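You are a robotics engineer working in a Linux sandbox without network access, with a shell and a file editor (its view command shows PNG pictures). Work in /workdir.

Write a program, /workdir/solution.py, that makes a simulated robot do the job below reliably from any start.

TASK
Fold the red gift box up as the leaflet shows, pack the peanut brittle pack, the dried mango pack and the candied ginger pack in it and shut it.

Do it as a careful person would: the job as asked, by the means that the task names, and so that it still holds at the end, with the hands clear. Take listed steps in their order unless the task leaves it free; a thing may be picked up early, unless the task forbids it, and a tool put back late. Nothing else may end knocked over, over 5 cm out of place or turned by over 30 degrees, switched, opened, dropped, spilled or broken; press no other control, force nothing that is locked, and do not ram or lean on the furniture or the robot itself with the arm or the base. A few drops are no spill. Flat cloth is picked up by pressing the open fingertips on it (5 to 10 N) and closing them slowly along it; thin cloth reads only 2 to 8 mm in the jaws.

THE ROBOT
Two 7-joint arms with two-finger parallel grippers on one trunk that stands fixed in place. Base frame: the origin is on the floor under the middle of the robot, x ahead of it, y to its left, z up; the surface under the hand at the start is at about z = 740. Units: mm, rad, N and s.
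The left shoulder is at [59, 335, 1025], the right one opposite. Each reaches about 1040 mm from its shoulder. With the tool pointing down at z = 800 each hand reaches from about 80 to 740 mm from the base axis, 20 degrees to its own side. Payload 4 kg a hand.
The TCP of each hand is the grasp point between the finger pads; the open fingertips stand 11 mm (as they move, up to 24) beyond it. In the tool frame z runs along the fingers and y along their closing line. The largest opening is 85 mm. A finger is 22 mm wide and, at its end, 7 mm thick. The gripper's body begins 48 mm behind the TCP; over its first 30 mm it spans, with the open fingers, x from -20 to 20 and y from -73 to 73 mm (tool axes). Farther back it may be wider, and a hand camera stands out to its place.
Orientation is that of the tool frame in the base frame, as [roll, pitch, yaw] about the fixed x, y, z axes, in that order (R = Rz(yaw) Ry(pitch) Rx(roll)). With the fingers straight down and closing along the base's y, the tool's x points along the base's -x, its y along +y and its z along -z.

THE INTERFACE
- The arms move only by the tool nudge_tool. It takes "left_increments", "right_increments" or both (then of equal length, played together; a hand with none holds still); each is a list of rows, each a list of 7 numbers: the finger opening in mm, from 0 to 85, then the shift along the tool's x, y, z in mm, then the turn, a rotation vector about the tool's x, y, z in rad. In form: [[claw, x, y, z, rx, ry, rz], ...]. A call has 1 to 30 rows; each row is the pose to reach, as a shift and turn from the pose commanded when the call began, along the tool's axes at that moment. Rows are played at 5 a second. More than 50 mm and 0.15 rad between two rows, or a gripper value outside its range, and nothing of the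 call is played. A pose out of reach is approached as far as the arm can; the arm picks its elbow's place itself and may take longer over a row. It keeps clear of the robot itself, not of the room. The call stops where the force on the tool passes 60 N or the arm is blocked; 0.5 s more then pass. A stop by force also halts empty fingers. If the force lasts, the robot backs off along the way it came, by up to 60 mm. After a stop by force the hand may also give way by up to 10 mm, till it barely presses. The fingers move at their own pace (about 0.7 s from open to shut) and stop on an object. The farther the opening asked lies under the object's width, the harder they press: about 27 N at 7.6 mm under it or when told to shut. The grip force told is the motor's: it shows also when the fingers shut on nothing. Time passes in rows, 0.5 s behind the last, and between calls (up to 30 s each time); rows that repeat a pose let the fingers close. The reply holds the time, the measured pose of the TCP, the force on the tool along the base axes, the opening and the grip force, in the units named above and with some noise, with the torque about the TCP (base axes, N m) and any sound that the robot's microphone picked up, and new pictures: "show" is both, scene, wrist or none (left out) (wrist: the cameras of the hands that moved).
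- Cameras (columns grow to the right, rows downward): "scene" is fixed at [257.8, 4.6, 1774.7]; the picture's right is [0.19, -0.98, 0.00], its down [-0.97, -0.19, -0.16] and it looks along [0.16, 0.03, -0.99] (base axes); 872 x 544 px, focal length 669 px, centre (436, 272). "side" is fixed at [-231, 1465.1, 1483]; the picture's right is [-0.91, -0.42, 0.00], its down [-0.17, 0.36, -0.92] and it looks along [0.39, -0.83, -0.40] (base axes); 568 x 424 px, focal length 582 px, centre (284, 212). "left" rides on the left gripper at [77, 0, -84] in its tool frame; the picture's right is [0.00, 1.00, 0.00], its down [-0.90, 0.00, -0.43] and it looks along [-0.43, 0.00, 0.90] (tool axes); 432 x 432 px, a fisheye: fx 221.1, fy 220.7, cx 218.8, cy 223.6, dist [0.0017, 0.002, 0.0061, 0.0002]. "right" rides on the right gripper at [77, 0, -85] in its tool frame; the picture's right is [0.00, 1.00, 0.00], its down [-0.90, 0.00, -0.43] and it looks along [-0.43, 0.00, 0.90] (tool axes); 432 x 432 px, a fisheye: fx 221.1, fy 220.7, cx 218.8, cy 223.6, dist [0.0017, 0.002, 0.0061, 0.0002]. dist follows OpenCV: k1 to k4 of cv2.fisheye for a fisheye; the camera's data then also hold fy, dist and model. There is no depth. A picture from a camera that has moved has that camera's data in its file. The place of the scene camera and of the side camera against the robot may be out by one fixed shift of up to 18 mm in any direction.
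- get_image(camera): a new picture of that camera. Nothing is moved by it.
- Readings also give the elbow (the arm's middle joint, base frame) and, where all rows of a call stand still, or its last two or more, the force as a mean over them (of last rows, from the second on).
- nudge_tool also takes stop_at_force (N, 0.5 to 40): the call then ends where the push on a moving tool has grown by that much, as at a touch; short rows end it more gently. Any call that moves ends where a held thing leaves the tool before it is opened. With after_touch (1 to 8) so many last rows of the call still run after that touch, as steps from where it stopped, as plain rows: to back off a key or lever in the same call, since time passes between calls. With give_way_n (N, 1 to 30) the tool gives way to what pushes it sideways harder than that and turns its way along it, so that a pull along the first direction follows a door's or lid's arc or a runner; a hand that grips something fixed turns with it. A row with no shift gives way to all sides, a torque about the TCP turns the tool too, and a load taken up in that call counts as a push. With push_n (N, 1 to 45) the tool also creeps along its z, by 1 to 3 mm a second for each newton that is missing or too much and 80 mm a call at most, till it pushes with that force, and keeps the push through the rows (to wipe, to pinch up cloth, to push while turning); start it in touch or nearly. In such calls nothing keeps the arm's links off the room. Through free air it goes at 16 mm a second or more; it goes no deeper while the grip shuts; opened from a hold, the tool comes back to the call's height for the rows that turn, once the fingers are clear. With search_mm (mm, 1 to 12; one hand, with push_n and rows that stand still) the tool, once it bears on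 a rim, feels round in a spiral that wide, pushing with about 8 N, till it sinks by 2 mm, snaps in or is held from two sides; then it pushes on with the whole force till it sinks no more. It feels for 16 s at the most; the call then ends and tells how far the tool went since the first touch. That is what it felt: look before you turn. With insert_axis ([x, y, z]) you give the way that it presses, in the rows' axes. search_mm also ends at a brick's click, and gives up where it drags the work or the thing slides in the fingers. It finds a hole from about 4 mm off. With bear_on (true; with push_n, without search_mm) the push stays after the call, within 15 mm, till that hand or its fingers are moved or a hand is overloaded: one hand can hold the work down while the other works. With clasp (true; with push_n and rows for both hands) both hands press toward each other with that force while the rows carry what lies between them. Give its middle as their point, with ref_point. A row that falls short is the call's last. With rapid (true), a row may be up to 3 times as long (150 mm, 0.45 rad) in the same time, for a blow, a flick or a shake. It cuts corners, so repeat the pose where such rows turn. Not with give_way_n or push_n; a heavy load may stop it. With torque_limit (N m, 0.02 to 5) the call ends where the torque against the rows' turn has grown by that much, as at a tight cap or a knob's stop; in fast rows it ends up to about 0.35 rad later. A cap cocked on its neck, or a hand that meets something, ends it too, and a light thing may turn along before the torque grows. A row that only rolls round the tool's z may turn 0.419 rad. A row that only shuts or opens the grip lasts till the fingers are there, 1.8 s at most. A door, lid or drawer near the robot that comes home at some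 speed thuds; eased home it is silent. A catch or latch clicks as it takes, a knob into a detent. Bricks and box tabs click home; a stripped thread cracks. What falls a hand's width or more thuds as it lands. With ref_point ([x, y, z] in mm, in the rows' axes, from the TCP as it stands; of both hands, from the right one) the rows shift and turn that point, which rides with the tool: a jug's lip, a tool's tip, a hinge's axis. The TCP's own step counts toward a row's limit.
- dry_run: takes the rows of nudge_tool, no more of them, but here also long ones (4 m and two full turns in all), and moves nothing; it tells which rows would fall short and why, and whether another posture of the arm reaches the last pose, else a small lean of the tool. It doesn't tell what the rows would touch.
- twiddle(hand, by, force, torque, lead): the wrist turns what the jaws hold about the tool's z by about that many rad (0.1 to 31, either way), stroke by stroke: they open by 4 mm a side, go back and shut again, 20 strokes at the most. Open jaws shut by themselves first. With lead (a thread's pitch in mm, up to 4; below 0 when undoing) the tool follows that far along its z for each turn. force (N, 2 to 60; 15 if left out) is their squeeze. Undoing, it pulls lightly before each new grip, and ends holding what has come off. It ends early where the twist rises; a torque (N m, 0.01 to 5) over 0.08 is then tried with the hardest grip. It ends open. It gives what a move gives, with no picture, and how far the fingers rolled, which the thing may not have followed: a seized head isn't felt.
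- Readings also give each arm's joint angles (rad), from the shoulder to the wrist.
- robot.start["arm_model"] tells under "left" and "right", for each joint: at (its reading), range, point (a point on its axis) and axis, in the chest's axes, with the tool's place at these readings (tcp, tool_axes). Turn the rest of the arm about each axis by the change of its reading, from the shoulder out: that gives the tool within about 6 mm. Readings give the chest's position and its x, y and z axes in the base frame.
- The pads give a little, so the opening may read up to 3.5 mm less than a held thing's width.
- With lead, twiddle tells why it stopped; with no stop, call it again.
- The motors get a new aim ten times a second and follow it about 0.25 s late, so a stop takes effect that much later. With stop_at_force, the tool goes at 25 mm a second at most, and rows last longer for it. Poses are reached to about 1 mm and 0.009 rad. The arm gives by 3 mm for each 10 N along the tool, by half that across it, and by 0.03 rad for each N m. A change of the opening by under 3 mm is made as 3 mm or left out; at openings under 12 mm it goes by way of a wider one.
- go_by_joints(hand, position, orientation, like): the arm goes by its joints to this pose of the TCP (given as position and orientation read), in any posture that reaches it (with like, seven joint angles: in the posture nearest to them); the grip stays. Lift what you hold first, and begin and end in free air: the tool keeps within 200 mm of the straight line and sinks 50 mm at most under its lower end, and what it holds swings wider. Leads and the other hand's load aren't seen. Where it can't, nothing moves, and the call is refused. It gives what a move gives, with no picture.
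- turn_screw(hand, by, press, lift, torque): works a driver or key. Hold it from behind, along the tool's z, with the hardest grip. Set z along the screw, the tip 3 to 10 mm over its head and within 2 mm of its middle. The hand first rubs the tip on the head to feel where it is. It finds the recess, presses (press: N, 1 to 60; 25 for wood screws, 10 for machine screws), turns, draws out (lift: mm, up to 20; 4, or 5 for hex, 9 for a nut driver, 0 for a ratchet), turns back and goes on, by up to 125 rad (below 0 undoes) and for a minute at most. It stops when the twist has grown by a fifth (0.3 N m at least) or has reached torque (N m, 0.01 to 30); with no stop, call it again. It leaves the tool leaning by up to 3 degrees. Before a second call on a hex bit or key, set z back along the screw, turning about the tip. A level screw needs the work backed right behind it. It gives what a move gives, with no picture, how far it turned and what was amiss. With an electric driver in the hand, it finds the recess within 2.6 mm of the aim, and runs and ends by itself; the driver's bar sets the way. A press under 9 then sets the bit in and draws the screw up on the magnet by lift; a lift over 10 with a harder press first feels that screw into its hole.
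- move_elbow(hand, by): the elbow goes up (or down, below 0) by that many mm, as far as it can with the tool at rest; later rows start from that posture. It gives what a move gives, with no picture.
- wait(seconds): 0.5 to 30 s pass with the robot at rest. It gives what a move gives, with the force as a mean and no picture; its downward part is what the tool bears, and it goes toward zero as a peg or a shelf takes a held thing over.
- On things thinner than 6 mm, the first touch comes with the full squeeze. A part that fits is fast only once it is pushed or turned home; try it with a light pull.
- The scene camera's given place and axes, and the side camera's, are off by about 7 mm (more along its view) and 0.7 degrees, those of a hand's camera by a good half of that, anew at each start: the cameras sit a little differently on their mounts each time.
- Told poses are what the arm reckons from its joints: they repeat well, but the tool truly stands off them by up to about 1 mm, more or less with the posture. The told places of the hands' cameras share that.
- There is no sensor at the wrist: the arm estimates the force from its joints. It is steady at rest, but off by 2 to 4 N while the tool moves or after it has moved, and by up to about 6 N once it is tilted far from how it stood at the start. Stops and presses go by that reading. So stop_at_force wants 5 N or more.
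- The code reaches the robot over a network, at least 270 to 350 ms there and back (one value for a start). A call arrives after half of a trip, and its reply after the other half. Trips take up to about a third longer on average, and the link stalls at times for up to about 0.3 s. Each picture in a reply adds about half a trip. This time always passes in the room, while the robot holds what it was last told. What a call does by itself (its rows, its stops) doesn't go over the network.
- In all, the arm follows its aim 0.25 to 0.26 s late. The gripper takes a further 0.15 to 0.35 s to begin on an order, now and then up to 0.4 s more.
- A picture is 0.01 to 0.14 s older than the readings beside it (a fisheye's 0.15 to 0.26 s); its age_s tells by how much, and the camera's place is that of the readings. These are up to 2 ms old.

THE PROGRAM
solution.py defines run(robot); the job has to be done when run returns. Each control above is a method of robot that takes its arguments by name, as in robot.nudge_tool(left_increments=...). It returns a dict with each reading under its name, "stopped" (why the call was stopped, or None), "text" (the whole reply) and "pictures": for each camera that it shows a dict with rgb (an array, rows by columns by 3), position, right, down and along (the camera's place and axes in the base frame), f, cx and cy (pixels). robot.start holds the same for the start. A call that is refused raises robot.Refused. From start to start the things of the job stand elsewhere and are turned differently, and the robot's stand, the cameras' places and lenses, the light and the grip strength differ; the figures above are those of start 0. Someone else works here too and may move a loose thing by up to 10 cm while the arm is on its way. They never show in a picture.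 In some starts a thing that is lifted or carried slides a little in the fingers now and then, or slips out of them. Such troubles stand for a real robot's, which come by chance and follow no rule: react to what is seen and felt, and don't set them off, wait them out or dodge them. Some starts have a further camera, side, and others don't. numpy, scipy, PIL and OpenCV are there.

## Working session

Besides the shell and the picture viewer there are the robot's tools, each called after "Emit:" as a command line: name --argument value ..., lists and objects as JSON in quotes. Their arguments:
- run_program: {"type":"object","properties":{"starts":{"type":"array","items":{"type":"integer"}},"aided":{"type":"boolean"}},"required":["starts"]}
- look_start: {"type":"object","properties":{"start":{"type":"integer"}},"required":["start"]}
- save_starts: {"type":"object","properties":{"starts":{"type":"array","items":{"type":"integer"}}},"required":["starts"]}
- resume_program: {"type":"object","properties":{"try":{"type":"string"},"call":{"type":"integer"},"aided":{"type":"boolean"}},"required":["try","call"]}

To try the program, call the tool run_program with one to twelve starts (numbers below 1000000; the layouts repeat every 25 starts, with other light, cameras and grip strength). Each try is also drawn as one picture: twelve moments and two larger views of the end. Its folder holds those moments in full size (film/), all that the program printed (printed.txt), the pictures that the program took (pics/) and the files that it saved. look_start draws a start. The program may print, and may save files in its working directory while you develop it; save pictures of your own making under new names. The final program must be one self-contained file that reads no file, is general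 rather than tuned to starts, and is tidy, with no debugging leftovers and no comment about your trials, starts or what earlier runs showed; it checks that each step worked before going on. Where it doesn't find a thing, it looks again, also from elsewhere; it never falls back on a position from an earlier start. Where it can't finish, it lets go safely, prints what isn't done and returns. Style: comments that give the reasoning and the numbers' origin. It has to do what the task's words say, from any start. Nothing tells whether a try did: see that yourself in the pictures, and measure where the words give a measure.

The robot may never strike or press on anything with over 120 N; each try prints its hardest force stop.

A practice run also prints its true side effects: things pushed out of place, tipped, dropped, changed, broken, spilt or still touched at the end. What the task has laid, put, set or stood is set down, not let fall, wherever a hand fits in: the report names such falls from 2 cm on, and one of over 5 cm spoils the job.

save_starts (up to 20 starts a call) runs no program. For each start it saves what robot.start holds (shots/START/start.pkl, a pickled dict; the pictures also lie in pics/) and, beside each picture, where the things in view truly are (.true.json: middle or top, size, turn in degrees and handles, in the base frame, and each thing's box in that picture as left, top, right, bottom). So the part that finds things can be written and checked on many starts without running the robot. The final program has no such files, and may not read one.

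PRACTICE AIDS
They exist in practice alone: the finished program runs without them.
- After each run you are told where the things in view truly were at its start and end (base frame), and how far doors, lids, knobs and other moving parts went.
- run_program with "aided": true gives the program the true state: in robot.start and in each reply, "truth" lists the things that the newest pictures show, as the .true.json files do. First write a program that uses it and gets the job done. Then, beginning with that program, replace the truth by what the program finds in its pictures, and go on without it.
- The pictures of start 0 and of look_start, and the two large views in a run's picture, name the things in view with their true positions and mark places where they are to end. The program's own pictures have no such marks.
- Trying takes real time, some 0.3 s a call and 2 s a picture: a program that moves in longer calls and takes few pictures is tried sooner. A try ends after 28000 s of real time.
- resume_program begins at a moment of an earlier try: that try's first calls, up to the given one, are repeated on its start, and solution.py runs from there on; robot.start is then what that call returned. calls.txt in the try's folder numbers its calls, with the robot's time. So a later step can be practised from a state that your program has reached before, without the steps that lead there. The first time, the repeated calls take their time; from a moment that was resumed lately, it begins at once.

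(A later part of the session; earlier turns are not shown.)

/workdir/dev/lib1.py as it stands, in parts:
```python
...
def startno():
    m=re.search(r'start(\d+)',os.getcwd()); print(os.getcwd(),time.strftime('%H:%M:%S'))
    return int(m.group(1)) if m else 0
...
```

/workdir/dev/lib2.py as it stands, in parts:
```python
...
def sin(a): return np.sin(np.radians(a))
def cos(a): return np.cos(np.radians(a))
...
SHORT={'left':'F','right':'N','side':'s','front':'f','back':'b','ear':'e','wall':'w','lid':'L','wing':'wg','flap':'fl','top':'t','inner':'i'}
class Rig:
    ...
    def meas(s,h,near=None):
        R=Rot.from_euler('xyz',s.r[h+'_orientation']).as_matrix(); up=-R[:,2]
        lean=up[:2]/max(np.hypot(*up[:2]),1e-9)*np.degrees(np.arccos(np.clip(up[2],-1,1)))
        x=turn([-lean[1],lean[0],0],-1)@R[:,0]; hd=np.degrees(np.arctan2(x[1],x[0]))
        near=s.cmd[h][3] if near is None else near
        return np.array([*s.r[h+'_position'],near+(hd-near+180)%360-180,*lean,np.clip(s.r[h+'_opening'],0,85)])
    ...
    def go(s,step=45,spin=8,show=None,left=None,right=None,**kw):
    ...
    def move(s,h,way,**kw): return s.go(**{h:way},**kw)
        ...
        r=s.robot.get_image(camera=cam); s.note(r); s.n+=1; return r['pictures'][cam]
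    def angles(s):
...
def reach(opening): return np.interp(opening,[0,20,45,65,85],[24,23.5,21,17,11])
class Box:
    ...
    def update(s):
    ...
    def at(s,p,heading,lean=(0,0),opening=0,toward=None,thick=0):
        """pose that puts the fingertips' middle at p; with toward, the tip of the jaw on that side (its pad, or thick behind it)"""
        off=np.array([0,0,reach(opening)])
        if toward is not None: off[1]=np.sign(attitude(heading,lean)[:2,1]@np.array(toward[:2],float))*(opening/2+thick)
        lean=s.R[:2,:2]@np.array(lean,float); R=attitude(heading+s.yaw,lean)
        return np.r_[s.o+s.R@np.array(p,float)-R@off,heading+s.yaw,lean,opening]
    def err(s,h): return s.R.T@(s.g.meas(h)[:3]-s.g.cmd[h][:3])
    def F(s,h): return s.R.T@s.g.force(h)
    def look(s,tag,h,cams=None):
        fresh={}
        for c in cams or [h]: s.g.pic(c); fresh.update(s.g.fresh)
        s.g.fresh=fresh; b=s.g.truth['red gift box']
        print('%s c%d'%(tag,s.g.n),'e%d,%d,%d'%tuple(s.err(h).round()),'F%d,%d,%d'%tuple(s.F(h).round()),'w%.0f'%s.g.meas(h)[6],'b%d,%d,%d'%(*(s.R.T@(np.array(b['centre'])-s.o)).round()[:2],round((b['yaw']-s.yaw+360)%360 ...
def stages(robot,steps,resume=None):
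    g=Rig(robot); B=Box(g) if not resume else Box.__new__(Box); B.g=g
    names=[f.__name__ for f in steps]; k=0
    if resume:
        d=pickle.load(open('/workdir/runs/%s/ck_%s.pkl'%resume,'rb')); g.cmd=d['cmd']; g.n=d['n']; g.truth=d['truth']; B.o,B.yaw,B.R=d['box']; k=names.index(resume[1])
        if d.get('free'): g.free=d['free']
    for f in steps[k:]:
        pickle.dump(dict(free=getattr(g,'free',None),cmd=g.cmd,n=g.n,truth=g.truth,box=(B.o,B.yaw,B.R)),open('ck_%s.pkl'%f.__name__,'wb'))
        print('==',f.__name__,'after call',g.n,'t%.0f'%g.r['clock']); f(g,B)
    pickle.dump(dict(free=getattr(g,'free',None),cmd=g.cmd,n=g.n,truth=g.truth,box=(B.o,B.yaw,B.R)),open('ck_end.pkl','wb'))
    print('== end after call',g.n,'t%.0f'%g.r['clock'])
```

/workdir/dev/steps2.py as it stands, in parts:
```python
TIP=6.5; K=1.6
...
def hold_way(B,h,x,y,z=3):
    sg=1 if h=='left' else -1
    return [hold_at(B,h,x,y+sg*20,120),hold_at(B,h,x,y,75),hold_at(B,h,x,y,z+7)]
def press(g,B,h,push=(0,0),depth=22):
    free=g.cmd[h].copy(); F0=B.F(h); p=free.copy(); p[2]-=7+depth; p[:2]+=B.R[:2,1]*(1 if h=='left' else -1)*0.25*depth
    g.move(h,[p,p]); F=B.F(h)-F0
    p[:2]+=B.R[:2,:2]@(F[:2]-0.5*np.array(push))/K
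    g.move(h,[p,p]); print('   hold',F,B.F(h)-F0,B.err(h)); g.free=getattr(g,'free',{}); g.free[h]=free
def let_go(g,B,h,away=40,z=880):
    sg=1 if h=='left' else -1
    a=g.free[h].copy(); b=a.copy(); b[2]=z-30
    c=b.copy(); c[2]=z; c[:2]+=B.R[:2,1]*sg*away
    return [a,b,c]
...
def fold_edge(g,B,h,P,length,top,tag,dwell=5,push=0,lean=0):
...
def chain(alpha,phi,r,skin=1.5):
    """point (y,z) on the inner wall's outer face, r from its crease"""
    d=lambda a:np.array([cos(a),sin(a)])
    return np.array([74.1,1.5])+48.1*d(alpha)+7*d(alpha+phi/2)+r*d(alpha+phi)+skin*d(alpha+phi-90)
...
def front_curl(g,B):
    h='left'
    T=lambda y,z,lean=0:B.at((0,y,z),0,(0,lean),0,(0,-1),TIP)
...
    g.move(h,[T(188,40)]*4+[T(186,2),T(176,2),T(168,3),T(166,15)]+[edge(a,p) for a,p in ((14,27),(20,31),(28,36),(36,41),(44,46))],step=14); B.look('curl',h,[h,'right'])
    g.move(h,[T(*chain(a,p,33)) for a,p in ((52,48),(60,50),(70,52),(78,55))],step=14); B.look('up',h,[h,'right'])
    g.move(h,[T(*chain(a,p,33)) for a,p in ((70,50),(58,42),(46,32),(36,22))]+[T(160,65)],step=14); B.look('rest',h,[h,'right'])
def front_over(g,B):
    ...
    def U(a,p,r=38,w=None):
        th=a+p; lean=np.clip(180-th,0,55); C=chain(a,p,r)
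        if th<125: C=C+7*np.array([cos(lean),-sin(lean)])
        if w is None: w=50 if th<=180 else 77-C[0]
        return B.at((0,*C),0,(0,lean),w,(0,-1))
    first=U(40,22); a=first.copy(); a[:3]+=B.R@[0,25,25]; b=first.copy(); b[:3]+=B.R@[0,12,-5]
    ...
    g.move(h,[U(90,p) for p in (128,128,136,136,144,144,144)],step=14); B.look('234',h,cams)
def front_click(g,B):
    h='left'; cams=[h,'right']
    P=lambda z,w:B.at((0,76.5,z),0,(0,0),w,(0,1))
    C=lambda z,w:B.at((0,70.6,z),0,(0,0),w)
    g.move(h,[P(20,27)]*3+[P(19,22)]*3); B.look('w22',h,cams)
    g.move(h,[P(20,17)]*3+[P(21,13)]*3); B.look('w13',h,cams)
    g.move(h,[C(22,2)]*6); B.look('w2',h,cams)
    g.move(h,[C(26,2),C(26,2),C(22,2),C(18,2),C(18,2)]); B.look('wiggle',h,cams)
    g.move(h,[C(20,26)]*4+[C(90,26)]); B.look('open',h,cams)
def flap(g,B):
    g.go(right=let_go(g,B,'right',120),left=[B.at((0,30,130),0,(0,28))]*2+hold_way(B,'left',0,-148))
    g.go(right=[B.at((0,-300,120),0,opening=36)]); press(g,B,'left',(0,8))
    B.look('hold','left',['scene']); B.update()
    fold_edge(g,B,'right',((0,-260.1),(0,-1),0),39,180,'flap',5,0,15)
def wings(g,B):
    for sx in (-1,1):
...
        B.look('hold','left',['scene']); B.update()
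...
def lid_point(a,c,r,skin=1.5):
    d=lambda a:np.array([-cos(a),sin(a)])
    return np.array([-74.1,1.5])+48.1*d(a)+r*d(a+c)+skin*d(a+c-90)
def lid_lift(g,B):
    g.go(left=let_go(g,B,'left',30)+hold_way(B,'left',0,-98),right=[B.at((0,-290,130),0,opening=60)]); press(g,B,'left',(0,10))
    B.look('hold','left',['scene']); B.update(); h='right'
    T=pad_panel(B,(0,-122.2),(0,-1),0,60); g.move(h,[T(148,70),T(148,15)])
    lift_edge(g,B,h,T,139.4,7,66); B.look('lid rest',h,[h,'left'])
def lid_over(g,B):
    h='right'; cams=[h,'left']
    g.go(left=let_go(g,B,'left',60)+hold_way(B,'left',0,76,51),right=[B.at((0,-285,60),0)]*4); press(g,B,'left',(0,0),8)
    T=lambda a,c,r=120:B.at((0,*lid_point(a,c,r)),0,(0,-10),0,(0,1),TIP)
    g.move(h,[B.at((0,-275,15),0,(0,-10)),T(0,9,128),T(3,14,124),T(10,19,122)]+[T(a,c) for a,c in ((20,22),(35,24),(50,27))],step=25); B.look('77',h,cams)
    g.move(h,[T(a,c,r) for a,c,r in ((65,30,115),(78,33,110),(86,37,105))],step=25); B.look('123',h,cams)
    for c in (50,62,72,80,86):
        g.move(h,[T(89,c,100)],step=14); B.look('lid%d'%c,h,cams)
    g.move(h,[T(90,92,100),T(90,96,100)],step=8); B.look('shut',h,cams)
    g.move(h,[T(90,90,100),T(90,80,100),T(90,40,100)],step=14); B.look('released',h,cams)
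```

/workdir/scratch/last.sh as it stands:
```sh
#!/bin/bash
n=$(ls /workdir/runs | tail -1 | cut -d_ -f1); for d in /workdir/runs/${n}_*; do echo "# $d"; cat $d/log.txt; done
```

```bash
cd /workdir; bash scratch/last.sh | cut -c1-190
```

```text
# /workdir/runs/023_start3
== near_side after call 19 20:13:08
   hold [-6.2 -0.7 37.5] [ 3.9 -2.9 34.2] [ 7.9 -3.4 18.8]
hold         c24 t71 err [ 7.9 -3.4 18.8] F [ 3.2 -2.3 33.3] op0 box [-0. -0.  1.] 180.0 0 Fbe=-41 Ffe=-40 Fs=83
   give 6.2 edge -1.8 [-6.2  0.8  2.3] [-7.5 -1.7  5.8]
   lifted [-9.4  0.7  1.1] [-9.9 -2.3  5.4]
near lift    c29 t80 err [-0.4  0.1  0.3] F [ 2.7 -1.8  1.5] op36 box [0. 0. 1.] -180.0 0 Fbe=-41 Ffe=-40 Fs=83 Ns=18
near top     c31 t87 err [-4.5  0.2 11.4] F [-9.7 -6.6 20. ] op0 box [0. 0. 1.] -180.0 0 Fbe=-41 Ffe=-40 Fs=83 Nbe=-72 Nfe=-72 Ns=160
near rest    c34 t99 err [-0.5  0.   0.8] F [ 0.7 -0.6  0.3] op0 box [0. 1. 1.] -180.0 0 Fbe=-41 Ffe=-40 Fs=83 Nbe=-43 Nfe=-43 Ns=83
== back_ears after call 34 20:14:46
ear top      c37 t105 err [-0.1 -0.4  0.4] F [ 4.  -2.1  2.4] op0 box [0. 1. 1.] -180.0 0 Ffe=-40 Fs=83 Nbe=148 Nfe=-43 Ns=88
ear rest     c39 t109 err [-0.1  0.5 -0.4] F [ 1.4 -0.7  1.3] op0 box [0. 1. 1.] -180.0 0 Ffe=-40 Fs=83 Nbe=79 Nfe=-43 Ns=87
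ear top      c42 t117 err [0.  0.3 0.2] F [ 0.5 -1.1  0.8] op0 box [0. 1. 1.] -180.0 0 Fbe=147 Ffe=-40 Fs=87 Nbe=79 Nfe=-43 Ns=87
ear rest     c44 t120 err [-0.1 -0.2  0.2] F [ 1.6 -0.4  1. ] op0 box [0. 1. 1.] -180.0 0 Fbe=79 Ffe=-40 Fs=87 Nbe=79 Nfe=-43 Ns=87
== front_ears after call 44 20:15:49
   hold [-7.  -3.  30.7] [-1.7 -1.6 29.7] [ 5.2  2.7 18.7]
hold         c49 t133 err [ 5.2  2.7 18.7] F [ 1.  -2.2 30.1] op0 box [-2.  2.  1.] -180.0 0 Fbe=79 Ffe=-40 Fs=87 Nbe=79 Ns=87
ear top      c52 t139 err [-0.6 -0.4  0.4] F [-2.   1.2 -1.7] op0 box [0. 0. 1.] -180.0 0 Fbe=79 Ffe=148 Fs=89 Nbe=79 Ns=87
ear rest     c54 t143 err [-0.6  0.2  0.5] F [-0.2 -0.6 -1.5] op0 box [0. 0. 1.] -180.0 0 Fbe=79 Ffe=79 Fs=88 Nbe=79 Ns=87
ear top      c57 t150 err [ 0.1 -0.2  0.5] F [ 0.9  1.7 -0.1] op0 box [0. 0. 1.] -180.0 0 Fbe=79 Ffe=79 Fs=88 Nbe=79 Nfe=149 Ns=89
ear rest     c59 t154 err [-0.3  0.1  0.5] F [ 0.6  0.1 -2. ] op0 box [0. 0. 1.] -180.0 0 Fbe=79 Ffe=79 Fs=88 Nbe=79 Nfe=80 Ns=88
== front_lift after call 59 20:17:16
front        c61 t158 err [ 0.8 -0.4  0.2] F [-0.7  0.2 -1. ] op36 box [0. 0. 1.] -180.0 0 Fbe=79 Ffe=79 Fs=88 Nbe=79 Nfe=80 Ns=88
   give 5.8 edge -2.2 [0.3 5.8 2.3] [-0.7  9.7  3.7]
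   give 7.4 edge -2.8 [0.5 7.4 2.3] [-0.  13.2  4. ]
   lifted [0.7 6.9 5.5] [-3.1 11.9 10.8]
rest         c66 t167 err [-0.1 -0.3  0.2] F [0.1 0.3 0.6] op36 box [-0. -1.  1.] -180.0 0 iw=18 Fbe=79 Ffe=79 Fs=88 Nbe=79 Nfe=80 Ns=88 wt=3
== front_curl after call 66 20:17:54
curl         c69 t173 err [-0.   0.1  0.8] F [-0.4  0.6 -2. ] op0 box [-0. -1.  1.] -180.0 0 iw=20 Fbe=79 Ffe=79 Fs=88 Nbe=79 Nfe=80 Ns=88 wt=3
up           c72 t176 err [-0.4 -0.6  0.2] F [ 0.3  0.1 -0.4] op0 box [-0. -1.  1.] -180.0 0 iw=20 Fbe=79 Ffe=79 Fs=88 Nbe=79 Nfe=80 Ns=88 wt=3
rest         c75 t180 err [-0.1 -0.2 -0.3] F [-0.1 -0.5 -0.8] op0 box [-0. -1.  1.] -180.0 0 iw=20 Fbe=79 Ffe=79 Fs=88 Nbe=79 Nfe=80 Ns=88 wt=3
== front_over after call 75 20:18:29
122          c78 t186 err [ 0.3 -0.2  0.4] F [-0.4  2.6 -1.9] op50 box [-0. -1.  1.] -180.0 0 iw=24 Fbe=79 Ffe=79 Fs=88 Nbe=79 Nfe=80 Ns=88 wt=3
149          c81 t188 err [-0.   0.6  0.4] F [-0.8  0.  -1.4] op50 box [-0. -1.  1.] -180.0 0 iw=24 Fbe=79 Ffe=79 Fs=88 Nbe=79 Nfe=80 Ns=88 wt=3
179          c84 t192 err [-0.5 -0.2 -0.7] F [ 0.1  0.6 -0.7] op50 box [-0. -1.  1.] -180.0 0 iw=24 Fbe=79 Ffe=79 Fs=88 Nbe=79 Nfe=80 Ns=88 wt=3
209          c87 t196 err [-0.  -0.6  1. ] F [-0.1  0.4 -1.2] op42 box [-0. -1.  1.] -180.0 0 iw=24 Fbe=79 Ffe=79 Fs=88 Nbe=79 Nfe=80 Ns=88 wt=3
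234          c90 t199 err [-0.3 -0.4  0.4] F [-0.2 -0.8 -1.6] op34 box [-0. -1.  1.] -180.0 0 iw=24 Fbe=79 Ffe=79 Fs=88 Nbe=79 Nfe=80 Ns=88 wt=3
== front_click after call 90 20:19:22
w22          c93 t202 err [0.2 0.3 0.3] F [-0.1 -0.8 -0.2] op22 box [-0. -1.  1.] -180.0 0 iw=24 Fbe=79 Ffe=79 Fs=88 Nbe=79 Nfe=80 Ns=88 wt=3
w13          c96 t205 err [-0.2 -0.2 -0.4] F [ 0.1 -1.5 -2.3] op13 box [-0. -1.  1.] -180.0 0 iw=24 Fbe=79 Ffe=79 Fs=88 Nbe=79 Nfe=80 Ns=88 wt=3
w2           c99 t208 err [-0.3 -0.2  0.3] F [-0.5 -0.9 -1.8] op2 box [-0. -1.  1.] -180.0 0 iw=24 Fbe=79 Ffe=79 Fs=88 Nbe=79 Nfe=80 Ns=88 wt=3
wiggle       c102 t211 err [-0.1 -0.5  0.6] F [-0.4 -0.6  0.4] op2 box [-0. -1.  1.] -180.0 0 iw=24 Fbe=79 Ffe=79 Fs=88 Nbe=79 Nfe=80 Ns=88 wt=3
open         c105 t215 err [-0.7  0.  -0.1] F [ 0.3 -0.  -1.9] op26 box [-0. -1.  1.] -180.0 0 iw=24 Fbe=79 Ffe=79 Fs=88 Nbe=79 Nfe=80 Ns=88 wt=3
== flap after call 105 20:20:05
   hold [-6.4  1.7 33.5] [-2.   1.4 32.4] [ 4.4 -2.3 18.8]
hold         c110 t224 err [ 4.4 -2.3 18.8] F [-3.2  2.1 30.5] op0 box [-1. -2.  2.] -180.0 0 Fbe=79 Ffe=79 Fs=88 Nbe=79 Ns=88
   give 7.1 edge -0.9 [ 0.7 -7.1  2.4] [ -0.3 -12.1   6.1]
   lifted [ 0.7 -9.4  2.5] [  1.1 -14.9   7.5]
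flap lift    c115 t234 err [-0.3  0.4  0.3] F [ 2.3 -3.1  1.5] op36 box [-0. -0.  2.] -180.0 0 Fbe=79 Ffe=79 Fs=88 Lfl=17 Nbe=79 Ns=88
flap top     c117 t241 err [0.9 1.3 5. ] F [ 0.4 -3.  10. ] op0 box [-0. -0.  2.] -180.0 0 Fbe=79 Ffe=79 Fs=88 Lfl=172 Nbe=79 Ns=88
flap rest    c120 t252 err [-0.2 -0.3  1.3] F [ 1.9 -1.1  0.5] op0 box [-0. -0.  2.] -180.0 0 Fbe=79 Ffe=79 Fs=88 Lfl=102 Nbe=79 Ns=88
== wings after call 120 20:21:34
   give 6.2 edge -1.8 [-6.2  0.2  2.4] [-8.6 -1.4  6.8]
   lifted [0.2 0.1 0.9] [0.6 0.1 0.4]
wing lift    c126 t266 err [ 0.2 -0.4  0.3] F [ 0.8 -0.5  1.3] op36 box [-0. -0.  2.] -179.0 0 Fbe=79 Ffe=79 Fs=88 Lfl=102 Nbe=79 Nfe=80 Ns=88
wing top     c128 t272 err [-0.1  0.4  0.3] F [ 2.  -0.9  0.6] op0 box [-0. -0.  2.] -179.0 0 Fbe=79 Ffe=79 Fs=88 Lfl=102 Nbe=79 Nfe=80 Ns=88
wing rest    c131 t281 err [ 0.1 -0.7  0.7] F [ 2.  -1.1  0.2] op0 box [-0. -0.  2.] -179.0 0 Fbe=79 Ffe=79 Fs=88 Lfl=102 Nbe=79 Nfe=80 Ns=88
   give 6.8 edge -1.2 [ 6.8 -2.2  3.1] [13.4 -1.5  0. ]
   lifted [ 6.4 -2.3  4.7] [11.3 -4.3  4.3]
wing lift    c137 t292 err [-0.1 -0.1  0.4] F [ 2.2 -0.9  1.7] op36 box [ 1. -1.  2.] -180.0 0 Fbe=79 Ffe=79 FLwg=20 Fs=88 Lfl=102 Nbe=79 Ns=88
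wing top     c139 t299 err [ 1.1 -0.4  2.7] F [ 2.3 -1.3  5. ] op0 box [ 1. -1.  2.] -180.0 0 Fbe=79 Ffe=79 FLwg=161 Fs=88 Lfl=102 Nbe=79 Nfe=80 Ns=88
wing rest    c142 t308 err [-0.2  0.1  1. ] F [ 1.4 -1.3  0.4] op0 box [ 1. -1.  2.] -180.0 0 Fbe=79 Ffe=79 FLwg=93 Fs=88 Lfl=102 Nbe=79 Ns=88
== lid_lift after call 142 20:23:54
   hold [-6.1 -0.7 32.2] [-2.   3.2 32.7] [ 4.9 -0.7 18.7]
hold         c146 t314 err [ 4.9 -0.7 18.7] F [-2.8  4.2 32. ] op0 box [-0.  1.  1.] -180.0 0 Fbe=79 Ffe=79 FLwg=93 Fs=88 Lfl=102 Nbe=79 Nfe=80 Ns=88
   give 5.8 edge -2.2 [ 0.2 -5.8  1.8] [ 1.6 -8.9  6.2]
   give 7.6 edge -2.6 [ 0.2 -7.6  1.7] [  2.1 -11.8   5.3]
   lifted [ 0.5 -6.4  4.7] [ -0.1 -11.7   9.5]
lid rest     c153 t325 err [0.1 0.3 0.9] F [ 1.5 -1.1  2.1] op60 box [0. 0. 1.] -180.0 0 Fbe=79 Ffe=79 FLwg=93 Fs=88 L=7 Lfl=102 Nbe=79 Nfe=80 Ns=88
== lid_over after call 153 20:24:38
   hold [-0.2  0.4  0.8] [-0.1  0.4  0.9] [0.5 0.2 0. ]
77           c159 t335 err [0.5 0.4 0.5] F [ 2.6 -2.3  1. ] op3 box [ -2. 105.  32.] -180.0 14 Fbe=79 Ffe=79 FLwg=93 Fs=88 L=15 Lfl=52 Nbe=79 Nfe=79 Ns=88
123          c162 t338 err [ 0.1 -0.4 -0.1] F [ 1.1 -0.5  0.4] op3 box [ -2. 213.  18.] -180.0 7 bw=2 Fbe=79 Ffe=79 FLwg=93 Fs=88 L=23 Lfl=48 Nbe=79 Nfe=79 Ns=88
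lid50        c165 t341 err [0.  0.3 0.4] F [ 0.9 -0.1  0.5] op3 box [ -2. 240.  11.] -180.0 4 bw=2 Fbe=79 Ffe=79 FLwg=93 Fs=88 L=22 Lfl=52 Nbe=79 Nfe=79 Ns=88
lid62        c168 t343 err [ 0.6  0.3 -0.2] F [ 0.9 -1.6  0.6] op3 box [ -1. 256.   5.] -180.0 2 bw=2 Fbe=79 Ffe=79 FLwg=93 Fs=88 L=22 Lfl=55 Nbe=79 Nfe=79 Ns=88
lid72        c171 t346 err [ 0.4  0.5 -0.1] F [ 2.7 -2.1  1.3] op3 box [ -1. 268.   2.] -180.0 0 Fbe=79 Ffe=79 FLwg=93 Fs=88 L=21 Lfl=58 Nbe=79 Nfe=79 Ns=88
lid80        c174 t348 err [0.5 0.5 0.3] F [ 2.  -2.3  1.5] op3 box [ -2. 275.   2.] -180.0 0 Fbe=79 Ffe=79 FLwg=93 Fs=88 L=16 Lfl=64 Nbe=79 Nfe=79 Ns=88
lid86        c177 t350 err [ 0.4 -0.   0.4] F [ 1.5 -1.6  2. ] op3 box [ -2. 279.   2.] -180.0 0 Fbe=79 Ffe=79 FLwg=93 Fs=88 L=13 Lfl=68 Nbe=79 Nfe=79 Ns=88
shut         c180 t352 err [0.4 0.6 0.2] F [ 1.2 -2.3  1. ] op3 box [ -1. 283.  10.] -180.0 3 bw=-2 Fbe=79 Ffe=79 FLwg=93 Fs=88 L=9 Lfl=76 Nbe=79 Nfe=79 Ns=88
released     c183 t357 err [-0.1  1.  -0.7] F [ 1.9 -1.5  0.9] op3 box [ -2. 228.  14.] -180.0 6 bw=2 Fbe=79 Ffe=79 FLwg=93 Fs=88 L=23 Lfl=50 Nbe=79 Nfe=79 Ns=88
== end after call 183 20:26:10
```

```bash
cd /workdir
python3 - <<'E'
s=open('dev/lib2.py').read()
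i=s.index("    def angles(s):"); j=s.index("def reach(")
s=s[:i]+'''    def angles(s):
        s.said=getattr(s,'said',{}); out=[]
        for k,t in sorted(s.fresh.items()):
            if 'now' in t and abs(t['now']-s.said.get(k,0))>1.2:
                s.said[k]=t['now']; out.append(''.join(SHORT.get(w,w) for w in k.split())+'=%.0f'%t['now'])
        return ' '.join(out)
'''+s[j:]
s=s.replace("""'err',s.err(h),'F',s.F(h),'op%.0f'%s.g.meas(h)[6],'box',(s.R.T@(np.array(b['centre'])-s.o)).round(),b['yaw'],b['tilt'],s.g.angles())""",
"""'e%d,%d,%d'%tuple(s.err(h).round()),'F%d,%d,%d'%tuple(s.F(h).round()),'w%.0f'%s.g.meas(h)[6],'b%d,%d,%d'%(*(s.R.T@(np.array(b['centre'])-s.o)).round()[:2],round((b['yaw']-s.yaw+360)%360-180)),'tilt%d'%b['tilt'] if b['tilt'] else '',s.g.angles())""").replace("'%-12s c%d t%.0f'%(tag,s.g.n,s.g.r['clock'])","'%s c%d'%(tag,s.g.n)").replace("time.strftime('%H:%M:%S')","'t%.0f'%g.r['clock']")
open('dev/lib2.py','w').write(s)
s=open('dev/steps2.py').read()
s=s.replace("edge=lambda a,p:T(*(chain(a,p,46.3)-[0,13]))","edge=lambda a,p:T(*(chain(a,p,46.3)-[0,15]))")
s=s.replace("[T(186,2),T(176,1.5)]+[edge(a,p) for a,p in ((2,19),(8,23),(14,27),","[T(186,2),T(176,2),T(168,3),T(166,15)]+[edge(a,p) for a,p in ((14,27),")
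i=s.index("def wings"); j=s.index("def lid_point")
s=s[:i]+'''def wings(g,B):
    for sx in (-1,1):
        g.go(left=let_go(g,B,'left',10)+hold_way(B,'left',-sx*50,-190),right=[B.at((sx*135,-250,130),-90,opening=36)]); press(g,B,'left',(-sx*10,0))
        B.look('hold','left',['scene']); B.update()
        fold_edge(g,B,'right',((sx*87,-192),(sx,0),-90),40,170,'wing',2)
        g.move('right',[B.at((sx*135,-290,130),-90)])
'''+s[j:]
s=s.replace("139.4,7,48)","139.4,7,66)")
s=s.replace("right=[B.at((0,-285,60),0)]*4)","right=[B.at((0,-285,60),0)]*4)").replace("[B.at((0,-275,20),0,(0,-10)),T(0,14,130),T(8,20,124)]","[B.at((0,-275,15),0,(0,-10)),T(0,9,128),T(3,14,124),T(10,19,122)]")
open('dev/steps2.py','w').write(s)
E
cat > dev/e4.py <<'E'
def run(robot):
    stages(robot,[front_lift,front_curl,front_over,front_click,flap,wings,lid_lift,lid_over],('023_start3','front_curl'))
E
cat dev/lib2.py dev/steps2.py dev/e4.py > solution.py; python3 -m py_compile solution.py; grep -n "^6[5-7]" runs/023_start3/calls.txt | cut -c1-120
```

```text
65:65 167.2 s nudge_tool
66:66 167.6 s get_image
67:67 172.8 s nudge_tool
```

Emit:
resume_program --try "023_start3" --call 66 --aided true

```text
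start 3: the program ran to its end; ended at 374 s after 125 calls; force stops 0; side effects: gift box roll is still touched; gift box flap is still touched; picture: runs/024_start3/film.png
truly, at the start (base frame, mm): red gift box middle [492.0, 104.0, 741.0], turned 179.0 degrees; peanut brittle pack middle [470.0, -300.0, 758.0], turned -119.0 degrees; red gift box inside top [492.0, 102.0, 743.0], turned 179.0 degrees; dried mango pack middle [539.0, -338.0, 758.0], turned -119.0 degrees; candied ginger pack middle [607.0, -376.0, 758.0], turned -119.0 degrees; sweets board middle [539.0, -338.0, 744.0], turned -119.0 degrees; red gift box lid flap middle [486.0, -175.0, 741.0], turned to 0.0 degrees (shut 90.0, open 0.0); red gift box left lid wing middle [593.0, -92.0, 741.0], turned to 0.0 degrees (shut 90.0, open 0.0); red gift box lid middle [488.0, -87.0, 741.0], turned to -0.0 degrees (shut 90.0, open 0.0); red gift box right side middle [377.0, 107.0, 741.0], turned to 0.0 degrees (shut 90.0, open 0.0); red gift box back wall middle [490.0, 6.0, 741.0], turned to -0.0 degrees (shut 90.0, open 0.0); red gift box front wall middle [495.0, 202.0, 741.0], turned to -0.0 degrees (shut 90.0, open 0.0); red gift box right back ear middle [375.0, 9.0, 741.0], turned to 0.0 degrees (shut 90.0, open 0.0); red gift box right front ear middle [379.0, 207.0, 741.0], turned to -0.0 degrees (shut 90.0, open 0.0); red gift box wall top middle [495.0, 230.0, 741.0], turned to -0.0 degrees (shut 90.0, open 0.0); red gift box right lid wing middle [383.0, -88.0, 741.0], turned to 0.0 degrees (shut 90.0, open 0.0)
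truly, at the end (base frame, mm): red gift box middle [515.0, 93.0, 742.0], turned -180.0 degrees; peanut brittle pack middle [470.0, -300.0, 758.0], turned -119.0 degrees; red gift box inside top [515.0, 91.0, 743.0], turned -180.0 degrees; dried mango pack middle [539.0, -338.0, 758.0], turned -119.0 degrees; candied ginger pack middle [607.0, -376.0, 758.0], turned -119.0 degrees; red gift box wall top middle [515.0, 185.0, 790.0], turned to 28.1 degrees (shut 90.0, open 0.0); red gift box lid flap middle [516.0, 95.0, 866.0], turned to -67.2 degrees (shut 90.0, open 0.0); red gift box inner wall middle [515.0, 162.0, 798.0], turned to 73.0 degrees (shut 90.0, open 0.0); red gift box front wall middle [514.0, 177.0, 764.0], turned to 67.5 degrees (shut 90.0, open 0.0); red gift box left front ear middle [581.0, 167.0, 770.0], turned to 84.8 degrees (shut 90.0, open 0.0); red gift box right front ear middle [448.0, 166.0, 770.0], turned to 84.8 degrees (shut 90.0, open 0.0); red gift box lid middle [516.0, 40.0, 810.0], turned to 108.0 degrees (shut 90.0, open 0.0); red gift box left lid wing middle [600.0, 53.0, 796.0], turned to 98.6 degrees (shut 90.0, open 0.0); red gift box right lid wing middle [431.0, 52.0, 796.0], turned to 98.6 degrees (shut 90.0, open 0.0); red gift box left side middle [610.0, 94.0, 765.0], turned to 81.5 degrees (shut 90.0, open 0.0); red gift box right side middle [420.0, 92.0, 766.0], turned to 81.5 degrees (shut 90.0, open 0.0)
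truly, parts that move: red gift box lid flap turns from 90 (shut) to 0 (open) degrees: 0 at the start, -100.7 to 172 on the way, -67.2 at the end; red gift box left lid wing turns from 90 (shut) to 0 (open) degrees: 0 at the start, 0 to 164.1 on the way, 98.6 at the end; red gift box lid turns from 90 (shut) to 0 (open) degrees: -0 at the start, -0.1 to 127.2 on the way, 108 at the end; red gift box right side turns from 90 (shut) to 0 (open) degrees: 0 at the start, 0 to 160.3 on the way, 81.5 at the end; red gift box back wall turns from 90 (shut) to 0 (open) degrees: -0 at the start, -0.1 to 0.1 on the way, -0.1 at the end; red gift box front wall turns from 90 (shut) to 0 (open) degrees: -0 at the start, -0.1 to 90.7 on the way, 67.5 at the end; red gift box right back ear turns from 90 (shut) to 0 (open) degrees: 0 at the start, -76.7 to 148.5 on the way, 78.9 at the end; red gift box right front ear turns from 90 (shut) to 0 (open) degrees: -0 at the start, -76.8 to 149.1 on the way, 84.8 at the end
```

```bash
cd /workdir; bash scratch/last.sh | cut -c1-190
```

```text
# /workdir/runs/024_start3
== front_curl after call 66 t168
curl c69 e0,0,1 F0,4,-1 w0 b0,-1,0  fw=42 iw=42 Fbe=79 Ffe=81 Fs=85 Nbe=79 Nfe=82 Ns=85 wt=14
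up c72 e0,0,1 F-1,2,1 w0 b0,-1,0  fw=80 iw=37 Ffe=88 Fs=84 Nfe=88 wt=12
rest c75 e0,0,0 F0,-1,-1 w0 b0,-1,0  fw=40 iw=21 Ffe=80 Nfe=80 wt=5
== front_over after call 75 t180
122 c78 e0,0,0 F0,5,-2 w50 b0,-1,0  fw=85 iw=29 Ffe=89 Fs=83 Nfe=89 Ns=83 wt=9
149 c81 e0,1,1 F1,4,1 w50 b0,-1,0  fw=91 iw=42 Ffe=91 Nfe=92 wt=15
179 c84 e0,0,2 F0,2,2 w50 b0,-1,0  iw=70 wt=19
209 c87 e0,-1,2 F0,-1,3 w42 b0,-1,0  iw=99
234 c90 e0,-2,5 F-2,-1,8 w34 b0,-1,0  iw=117 Ffe=90 Fs=85 Nfe=90 Ns=85 wt=25
== front_click after call 90 t198
w22 c93 e0,-2,2 F0,-3,4 w23 b0,-1,0  iw=124 Fs=87 Ns=87 wt=30
w13 c96 e0,-3,0 F0,-5,-1 w16 b0,-1,0  iw=123 wt=44
w2 c99 e0,0,-1 F0,-2,-5 w9 b0,0,0  iw=121 wt=58
wiggle c102 e0,0,3 F-1,0,2 w9 b0,0,0  
open c105 e0,0,0 F0,1,-1 w26 b0,0,0  fw=52 iw=73 Ffe=86 Nfe=86 wt=32
== flap after call 105 t215
   hold [-6.   1.4 31.6] [-2.2  2.5 32. ] [ 4.2 -2.9 18.8]
hold c110 e4,-3,19 F-2,3,30 w0 b-1,-1,0  
   give 6.7 edge -1.3 [ 0.2 -6.7  2.3] [  0.3 -11.3   5.9]
   lifted [ 0.  -8.9  2.7] [  0.9 -14.6   7.3]
flap lift c115 e0,0,0 F2,-1,2 w36 b0,0,0  Lfl=18
flap top c117 e0,1,5 F1,-3,10 w0 b0,0,0  Lfl=172
flap rest c120 e0,0,0 F2,0,0 w0 b0,0,0  Lfl=102
== wings after call 120 t252
   hold [-5.9  2.  28.1] [ 2.9 -3.3 25.4] [ 7.7 -5.1 18.8]
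hold c124 e8,-5,19 F3,-2,24 w0 b-1,1,0  
   give 6.3 edge -1.7 [-6.3  0.6  2.1] [-10.   -0.5   7.8]
   lifted [-8.8  0.4  0.9] [-13.   -1.5   6.2]
wing lift c129 e0,0,0 F1,-1,1 w36 b1,0,0  NLwg=17
wing top c131 e0,1,2 F0,1,5 w0 b1,0,0  NLwg=164
wing rest c134 e0,0,1 F1,-2,-1 w0 b1,1,0  NLwg=95
   hold [-5.3  2.8 32.6] [-4.7  0.5 32.7] [ 1.2 -5.3 18.5]
hold c139 e1,-5,19 F-5,1,31 w0 b-1,2,0  
   give 6.3 edge -1.7 [ 6.3 -1.1  2.2] [11.8 -1.8  1.7]
   lifted [ 6.7 -1.1  4.4] [10.6 -1.   3.7]
wing lift c144 e1,0,0 F3,-2,0 w36 b0,0,0  FLwg=21
wing top c146 e1,-1,3 F2,-3,4 w0 b0,0,0  FLwg=163
wing rest c149 e0,0,0 F2,-1,0 w0 b0,0,0  FLwg=94
== lid_lift after call 150 t321
   hold [-6.6 -0.1 34. ] [-3.5  3.7 34.9] [ 4.1 -0.7 18.7]
hold c154 e4,-1,19 F-4,5,35 w0 b-1,1,0  
   give 5.3 edge -2.7 [ 0.9 -5.3  1.8] [ 0.7 -8.9  4.4]
   give 7.6 edge -3.1 [ 0.9 -7.6  1.6] [  1.  -11.5   4.8]
   lifted [ 1.1 -3.5  7. ] [-1.5 -7.9 13.2]
lid rest c161 e0,0,0 F2,-1,2 w61 b1,0,0  L=8
== lid_over after call 161 t342
   hold [-1.1 -0.5 -0.1] [-1.  -0.7  0.2] [ 0.4 -0.   0. ]
77 c167 e1,-1,4 F2,-5,9 w3 b1,10,0  fw=91 Ffe=91 L=80 Lfl=1 Nfe=91 wt=46
123 c170 e1,-1,0 F3,-4,2 w3 b1,7,0  FLwg=107 L=119 Lfl=-49 NLwg=107
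lid50 c173 e1,0,3 F3,-2,5 w3 b0,7,0  L=127 Lfl=-63
lid62 c176 e0,1,3 F2,-2,4 w3 b-1,-2,0  fw=89 Lfl=-77 Nfe=90 wt=32
lid72 c179 e0,0,1 F1,-2,4 w3 b0,-8,1  fw=81 Ffe=88 Fs=85 Lfl=-87 Nfe=88 Ns=85
lid80 c182 e0,0,1 F3,-2,4 w3 b-1,-12,0  fw=77 Fs=83 Lfl=-94 Ns=83
lid86 c185 e1,1,6 F1,-4,10 w3 b-1,-12,0  fw=75 iw=75 Ffe=87 L=125 Lfl=-98 Nfe=87
shut c188 e1,2,21 F-6,-10,30 w3 b0,-12,0  iw=78 FLwg=111 Fs=82 Lfl=-101 NLwg=111 Ns=82 wt=28
released c191 e1,0,0 F2,-1,1 w3 b-1,-20,0  fw=68 iw=73 Ffe=85 FLwg=99 L=108 Lfl=-67 Nfe=85 NLwg=99
== end after call 191 t373
```

```bash
cd /workdir
python3 - <<'E'
s=open('dev/steps2.py').read()
i=s.index("    g.move(h,[P(20,17)]*3"); j=s.index("def flap")
s=s[:i]+'''    g.move(h,[P(22,17)]*3+[P(26,13)]*3); B.look('w13',h,cams)
    g.move(h,[C(28,7)]*6); B.look('w7',h,cams)
    for z in (18,10,4,-2):
        g.move(h,[C(z,7)]*2,step=5); B.look('down',h,cams)
        if 'click' in g.r['text']: break
    m=g.cmd[h].copy(); m[2]=g.meas(h)[2]; o=m.copy(); o[6]=26
    g.move(h,[m,m]+[o]*4+[C(90,26)]); B.look('open',h,cams)
'''+s[j:]
s=s.replace("139.4,7,66)","139.4,7,52)")
i=s.index("def lid_over")
s=s[:i]+'''def lid_over(g,B):
    h='right'; cams=[h,'left']
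    g.go(left=let_go(g,B,'left',60)+hold_way(B,'left',0,76,48),right=[B.at((0,-272,70),0,(0,-8),60,(0,-1)),B.at((0,-285,70),0,(0,-45),60)]); press(g,B,'left',(0,0),8)
    Q=lambda y,z,lean=45:B.at((0,y,z),0,(0,-lean),0,(0,1),TIP)
    T=lambda a,c,r=120,lean=45:Q(*lid_point(a,c,r),lean)
    g.move(h,[Q(-272,70)]*4+[Q(-272,10.5),Q(-243,10.5),T(3,8),T(12,14),T(25,18)],step=20); B.look('43',h,cams)
    g.move(h,[T(40,20,115),T(57,22,110)],step=25); B.look('79',h,cams)
    g.move(h,[T(74,24,105),T(86,28,100)],step=25); B.look('114',h,cams)
    for c in (42,55,67,76,84):
        g.move(h,[T(89,c,100,45-c/5)],step=14); B.look('lid%d'%c,h,cams)
    g.move(h,[T(90,92,100,25),T(90,96,100,25)],step=8); B.look('shut',h,cams)
    g.move(h,[T(90,102,100,25)]*2,step=8); B.look('hard',h,cams)
    g.move(h,[T(90,90,100,25),T(90,80,100,25),T(90,50,100,25)],step=14); B.look('released',h,cams)
    g.go(left=let_go(g,B,'left',60)); B.look('free',h,cams)
'''
open('dev/steps2.py','w').write(s)
E
sed -i "s/('023_start3','front_curl')/('024_start3','front_click')/" dev/e4.py
cat dev/lib2.py dev/steps2.py dev/e4.py > solution.py; python3 -m py_compile solution.py
```

```text
(no output)
```

Emit:
resume_program --try "024_start3" --call 90 --aided true

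```text
start 3: the program ran to its end; ended at 387 s after 119 calls; force stops 0; side effects: gift box lid is still touched; picture: runs/025_start3/film.png
truly, at the start (base frame, mm): red gift box middle [492.0, 104.0, 741.0], turned 179.0 degrees; peanut brittle pack middle [470.0, -300.0, 758.0], turned -119.0 degrees; red gift box inside top [492.0, 102.0, 743.0], turned 179.0 degrees; dried mango pack middle [539.0, -338.0, 758.0], turned -119.0 degrees; candied ginger pack middle [607.0, -376.0, 758.0], turned -119.0 degrees; sweets board middle [539.0, -338.0, 744.0], turned -119.0 degrees; red gift box lid flap middle [486.0, -175.0, 741.0], turned to 0.0 degrees (shut 90.0, open 0.0); red gift box left lid wing middle [593.0, -92.0, 741.0], turned to 0.0 degrees (shut 90.0, open 0.0); red gift box lid middle [488.0, -87.0, 741.0], turned to -0.0 degrees (shut 90.0, open 0.0); red gift box right side middle [377.0, 107.0, 741.0], turned to 0.0 degrees (shut 90.0, open 0.0); red gift box back wall middle [490.0, 6.0, 741.0], turned to -0.0 degrees (shut 90.0, open 0.0); red gift box front wall middle [495.0, 202.0, 741.0], turned to -0.0 degrees (shut 90.0, open 0.0); red gift box right back ear middle [375.0, 9.0, 741.0], turned to 0.0 degrees (shut 90.0, open 0.0); red gift box right front ear middle [379.0, 207.0, 741.0], turned to -0.0 degrees (shut 90.0, open 0.0); red gift box wall top middle [495.0, 230.0, 741.0], turned to -0.0 degrees (shut 90.0, open 0.0); red gift box right lid wing middle [383.0, -88.0, 741.0], turned to 0.0 degrees (shut 90.0, open 0.0)
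truly, at the end (base frame, mm): red gift box middle [515.0, 105.0, 741.0], turned -179.0 degrees; peanut brittle pack middle [470.0, -271.0, 758.0], turned -119.0 degrees; red gift box inside top [515.0, 104.0, 743.0], turned -179.0 degrees; dried mango pack middle [539.0, -338.0, 758.0], turned -119.0 degrees; candied ginger pack middle [607.0, -376.0, 758.0], turned -119.0 degrees; red gift box lid flap middle [515.0, 108.0, 835.0], turned to 101.8 degrees (shut 90.0, open 0.0); red gift box lid middle [517.0, 46.0, 810.0], turned to 109.0 degrees (shut 90.0, open 0.0); red gift box inner wall middle [513.0, 197.0, 792.0], turned to 72.9 degrees (shut 90.0, open 0.0); red gift box wall top middle [513.0, 217.0, 777.0], turned to 34.0 degrees (shut 90.0, open 0.0); red gift box left lid wing middle [599.0, 61.0, 798.0], turned to 103.6 degrees (shut 90.0, open 0.0); red gift box right lid wing middle [434.0, 57.0, 798.0], turned to 103.5 degrees (shut 90.0, open 0.0); red gift box front wall middle [513.0, 198.0, 757.0], turned to 41.2 degrees (shut 90.0, open 0.0); red gift box left back ear middle [601.0, 62.0, 767.0], turned to 158.4 degrees (shut 90.0, open 0.0); red gift box right back ear middle [432.0, 58.0, 767.0], turned to 158.4 degrees (shut 90.0, open 0.0); red gift box left side middle [610.0, 108.0, 765.0], turned to 82.3 degrees (shut 90.0, open 0.0); red gift box right side middle [421.0, 103.0, 765.0], turned to 82.3 degrees (shut 90.0, open 0.0)
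truly, parts that move: red gift box lid flap turns from 90 (shut) to 0 (open) degrees: 0 at the start, 0 to 172 on the way, 101.8 at the end; red gift box left lid wing turns from 90 (shut) to 0 (open) degrees: 0 at the start, 0 to 164.7 on the way, 103.6 at the end; red gift box lid turns from 90 (shut) to 0 (open) degrees: -0 at the start, -0 to 127.1 on the way, 109 at the end; red gift box right side turns from 90 (shut) to 0 (open) degrees: 0 at the start, 0 to 90.4 on the way, 82.3 at the end; red gift box back wall turns from 90 (shut) to 0 (open) degrees: -0 at the start, -0.1 to 53.9 on the way, 53.6 at the end; red gift box front wall turns from 90 (shut) to 0 (open) degrees: -0 at the start, -0 to 90.7 on the way, 41.2 at the end; red gift box right back ear turns from 90 (shut) to 0 (open) degrees: 0 at the start, 0 to 158.4 on the way, 158.4 at the end; red gift box right front ear turns from 90 (shut) to 0 (open) degrees: -0 at the start, -0 to 91.7 on the way, 83.9 at the end
```

```bash
cd /workdir; bash scratch/last.sh | grep -v -e give -e '   hold' -e lifted | cut -c1-190
```

```text
# /workdir/runs/025_start3
== front_click after call 90 t199
w22 c93 e0,-2,2 F0,-3,4 w23 b0,-1,0  fw=90 iw=124 Fbe=79 Ffe=90 Fs=87 Nbe=79 Nfe=90 Ns=87 wt=29
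w13 c96 e0,-3,-3 F2,-6,-7 w16 b0,0,0 tilt1 iw=123 wt=44
w7 c99 e-1,-1,-3 F1,-4,-7 w10 b0,0,0 tilt1 iw=122 wt=56
down c102 e-1,0,5 F-6,-1,6 w9 b0,0,0  iw=120 wt=60
down c105 e1,0,8 F-4,1,13 w9 b0,0,0  Fs=88 Ns=88
down c108 e2,0,9 F-3,0,14 w9 b0,0,0  
down c111 e4,0,9 F-1,1,13 w9 b0,0,0  wt=61
open c114 e0,0,0 F1,0,-2 w26 b0,0,0  fw=52 iw=73 Ffe=86 Nfe=86 wt=34
== flap after call 114 t222
hold c119 e5,-3,19 F-1,2,29 w0 b-1,-1,0  
flap lift c124 e-1,0,0 F2,-2,1 w36 b0,0,0  Lfl=17
flap top c126 e0,1,5 F1,-1,10 w0 b0,0,0  Lfl=172
flap rest c129 e0,0,0 F1,-1,0 w0 b0,0,0  Lfl=102
== wings after call 129 t259
hold c133 e8,-5,19 F3,-1,25 w0 b-1,1,0  
wing lift c138 e0,0,0 F1,-1,2 w36 b0,0,1  NLwg=16
wing top c140 e0,0,2 F-1,0,5 w0 b0,0,1  NLwg=164
wing rest c143 e0,0,0 F1,-2,1 w0 b0,0,1  NLwg=95
hold c148 e1,-5,19 F-5,0,32 w0 b-2,1,0  
wing lift c153 e0,0,0 F1,-1,1 w36 b0,0,0  FLwg=22
wing top c155 e0,0,2 F3,-2,4 w0 b0,0,0  FLwg=164
wing rest c158 e0,0,0 F1,-1,0 w0 b0,0,0  FLwg=95
== lid_lift after call 159 t328
hold c163 e4,-2,19 F-3,4,33 w0 b0,1,0  
lid rest c170 e-1,1,0 F3,-2,3 w60 b0,0,0  L=7
== lid_over after call 170 t346
43 c176 e0,0,0 F2,-2,1 w0 b-1,1,0 tilt6 fw=48 iw=84 Ffe=87 Fs=90 L=33 Nfe=87 Ns=90 wt=40
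79 c179 e0,1,0 F1,-3,1 w0 b0,0,1 tilt8 L=69
114 c182 e0,1,0 F1,-4,3 w0 b0,-2,1 tilt11 bw=26 Fbe=137 FLwg=108 L=96 NLwg=108
lid42 c185 e0,-1,0 F3,-3,2 w0 b0,-2,1 tilt12 bw=28 Fbe=154 FLwg=112 L=109 NLwg=111
lid55 c188 e0,0,0 F3,-3,3 w0 b0,-3,1 tilt11 Fbe=164 L=120
lid67 c191 e0,-1,1 F1,-5,5 w0 b0,-3,1 tilt11 bw=30 Fbe=172 FLwg=109 L=127 NLwg=109
lid76 c194 e1,-2,4 F2,-7,8 w0 b0,-3,1 tilt8 fw=46 iw=83 Ffe=86 FLwg=115 Fs=89 Nfe=86 NLwg=115 Ns=89
lid84 c197 e1,-1,3 F1,-5,6 w0 b0,-4,1 tilt2 fw=42 iw=81 Ffe=83 FLwg=107 Fs=86 L=124 Nfe=83 NLwg=107 Ns=86
shut c200 e1,2,10 F0,-5,15 w0 b0,-4,1  fw=40 iw=79 FLwg=111 Fs=83 NLwg=111 Ns=83
hard c203 e1,5,16 F-2,-3,22 w0 b0,-4,1  
released c206 e-1,1,1 F3,-1,0 w0 b0,-4,1  bw=54 FLwg=108 NLwg=108
free c209 e-1,1,0 F2,-1,1 w0 b-1,-8,1  fw=41 iw=73 Fbe=158 FLwg=104 L=109 Nbe=158 NLwg=104 wt=34
== end after call 209 t385
```

```bash
cd /workdir
python3 - <<'E'
s=open('dev/steps2.py').read()
s=s.replace("return B.at((0,*C),0,(0,lean),w,(0,-1))","return B.at((35,*C),0,(0,lean),w,(0,-1))")
i=s.index("def front_click"); j=s.index("def flap")
s=s[:i]+'''def front_click(g,B):
    h='left'; cams=[h,'right']
    P=lambda z,w:B.at((35,76.5,z),0,(0,0),w,(0,1))
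    C=lambda z,w:B.at((35,70.6,z),0,(0,0),w)
    g.move(h,[P(20,27)]*3+[P(19,22)]*3+[P(19,17)]*3+[P(20,13)]*3); B.look('w13',h,cams)
    g.move(h,[C(20,7)]*6); B.look('w7',h,cams)
    R=lambda y,z:B.at((-62,y,z),-90,(-8,-30))
    g.move('right',let_go(g,B,'right',0,850)[:2]+[R(-10,100),R(76,80),R(76,64)]); B.look('over','right',cams)
    for z in (52,44,36):
        g.move('right',[R(76,z)]*2,step=5); B.look('down','right',cams)
    g.move('right',[R(76,64),R(70,85),R(-30,120)])
    g.move(h,[C(20,30)]*4+[C(90,30)]); B.look('open',h,cams)
'''+s[j:]
s=s.replace("g.go(right=let_go(g,B,'right',120),left=[B.at((0,30,130)","g.go(right=[B.at((0,-300,130),0)],left=[B.at((0,30,130)")
i=s.index("def lid_lift"); j=s.index("def lid_over")
s=s[:i]+'''def lid_lift(g,B):
    h='right'; cams=[h,'left']
    g.go(left=let_go(g,B,'left',30)+hold_way(B,'left',0,20),right=[B.at((0,-290,130),0,opening=36)]); press(g,B,'left',(0,0),14)
    B.look('hold','left',['scene']); B.update()
    def G(a,c,w=0,up=14):
        lean=12+0.1*(a+c); p=lid_point(a,c,137.9,0)+up*np.array([sin(lean),cos(lean)])
        return B.at((0,*p),0,(0,lean),w)
    g.move(h,[G(0,0,30,70),G(0,0,30)]+[G(0,0)]*4); B.look('pinch',h,cams)
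    g.move(h,[G(a,a/8) for a in np.linspace(0,45,8)],step=25); B.look('45',h,cams)
    g.move(h,[G(a,a/8) for a in np.linspace(45,88,8)],step=25); B.look('88',h,cams)
    g.r=g.robot.wait(seconds=5); g.n+=1
    g.move(h,[G(a,0) for a in np.linspace(92,22,12)],step=25); B.look('22',h,cams)
    g.move(h,[G(22,0,w) for w in (8,8,15,15,30,30,50,50)]+[G(22,0,50,80)]); B.look('lid rest',h,cams)
'''+s[j:]
s=s.replace("right=[B.at((0,-272,70),0,(0,-8),60,(0,-1)),B.at((0,-285,70),0,(0,-45),60)]","right=[B.at((0,-295,130),0,(0,-25),50),B.at((0,-295,70),0,(0,-45),50)]")
s=s.replace("[Q(-272,70)]*4+","[Q(-290,70)]*4+")
s=s.replace("""[T(40,20,115),T(57,22,110)]""","""[T(42,14,115),T(60,14,105)]""").replace("[T(74,24,105),T(86,28,100)]","[T(76,16,90),T(87,22,75)]").replace("T(89,c,100,45-c/5)","T(89,c,c+30,45-c/5)").replace("T(90,92,100,25),T(90,96,100,25)","T(90,92,118,25),T(90,96,120,25)").replace("T(90,102,100,25)","T(90,102,120,25)").replace("[T(90,90,100,25),T(90,80,100,25),T(90,50,100,25)]","[T(90,c,120,25) for c in (92,88,84,80,75,70,60,50)]").replace("T(3,8),T(12,14),T(25,18)","T(6,4),T(16,8),T(28,12)")
open('dev/steps2.py','w').write(s)
E
sed -i "s/('024_start3','front_click')/('024_start3','front_over')/" dev/e4.py
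cat dev/lib2.py dev/steps2.py dev/e4.py > solution.py; python3 -m py_compile solution.py
```

```text
(no output)
```

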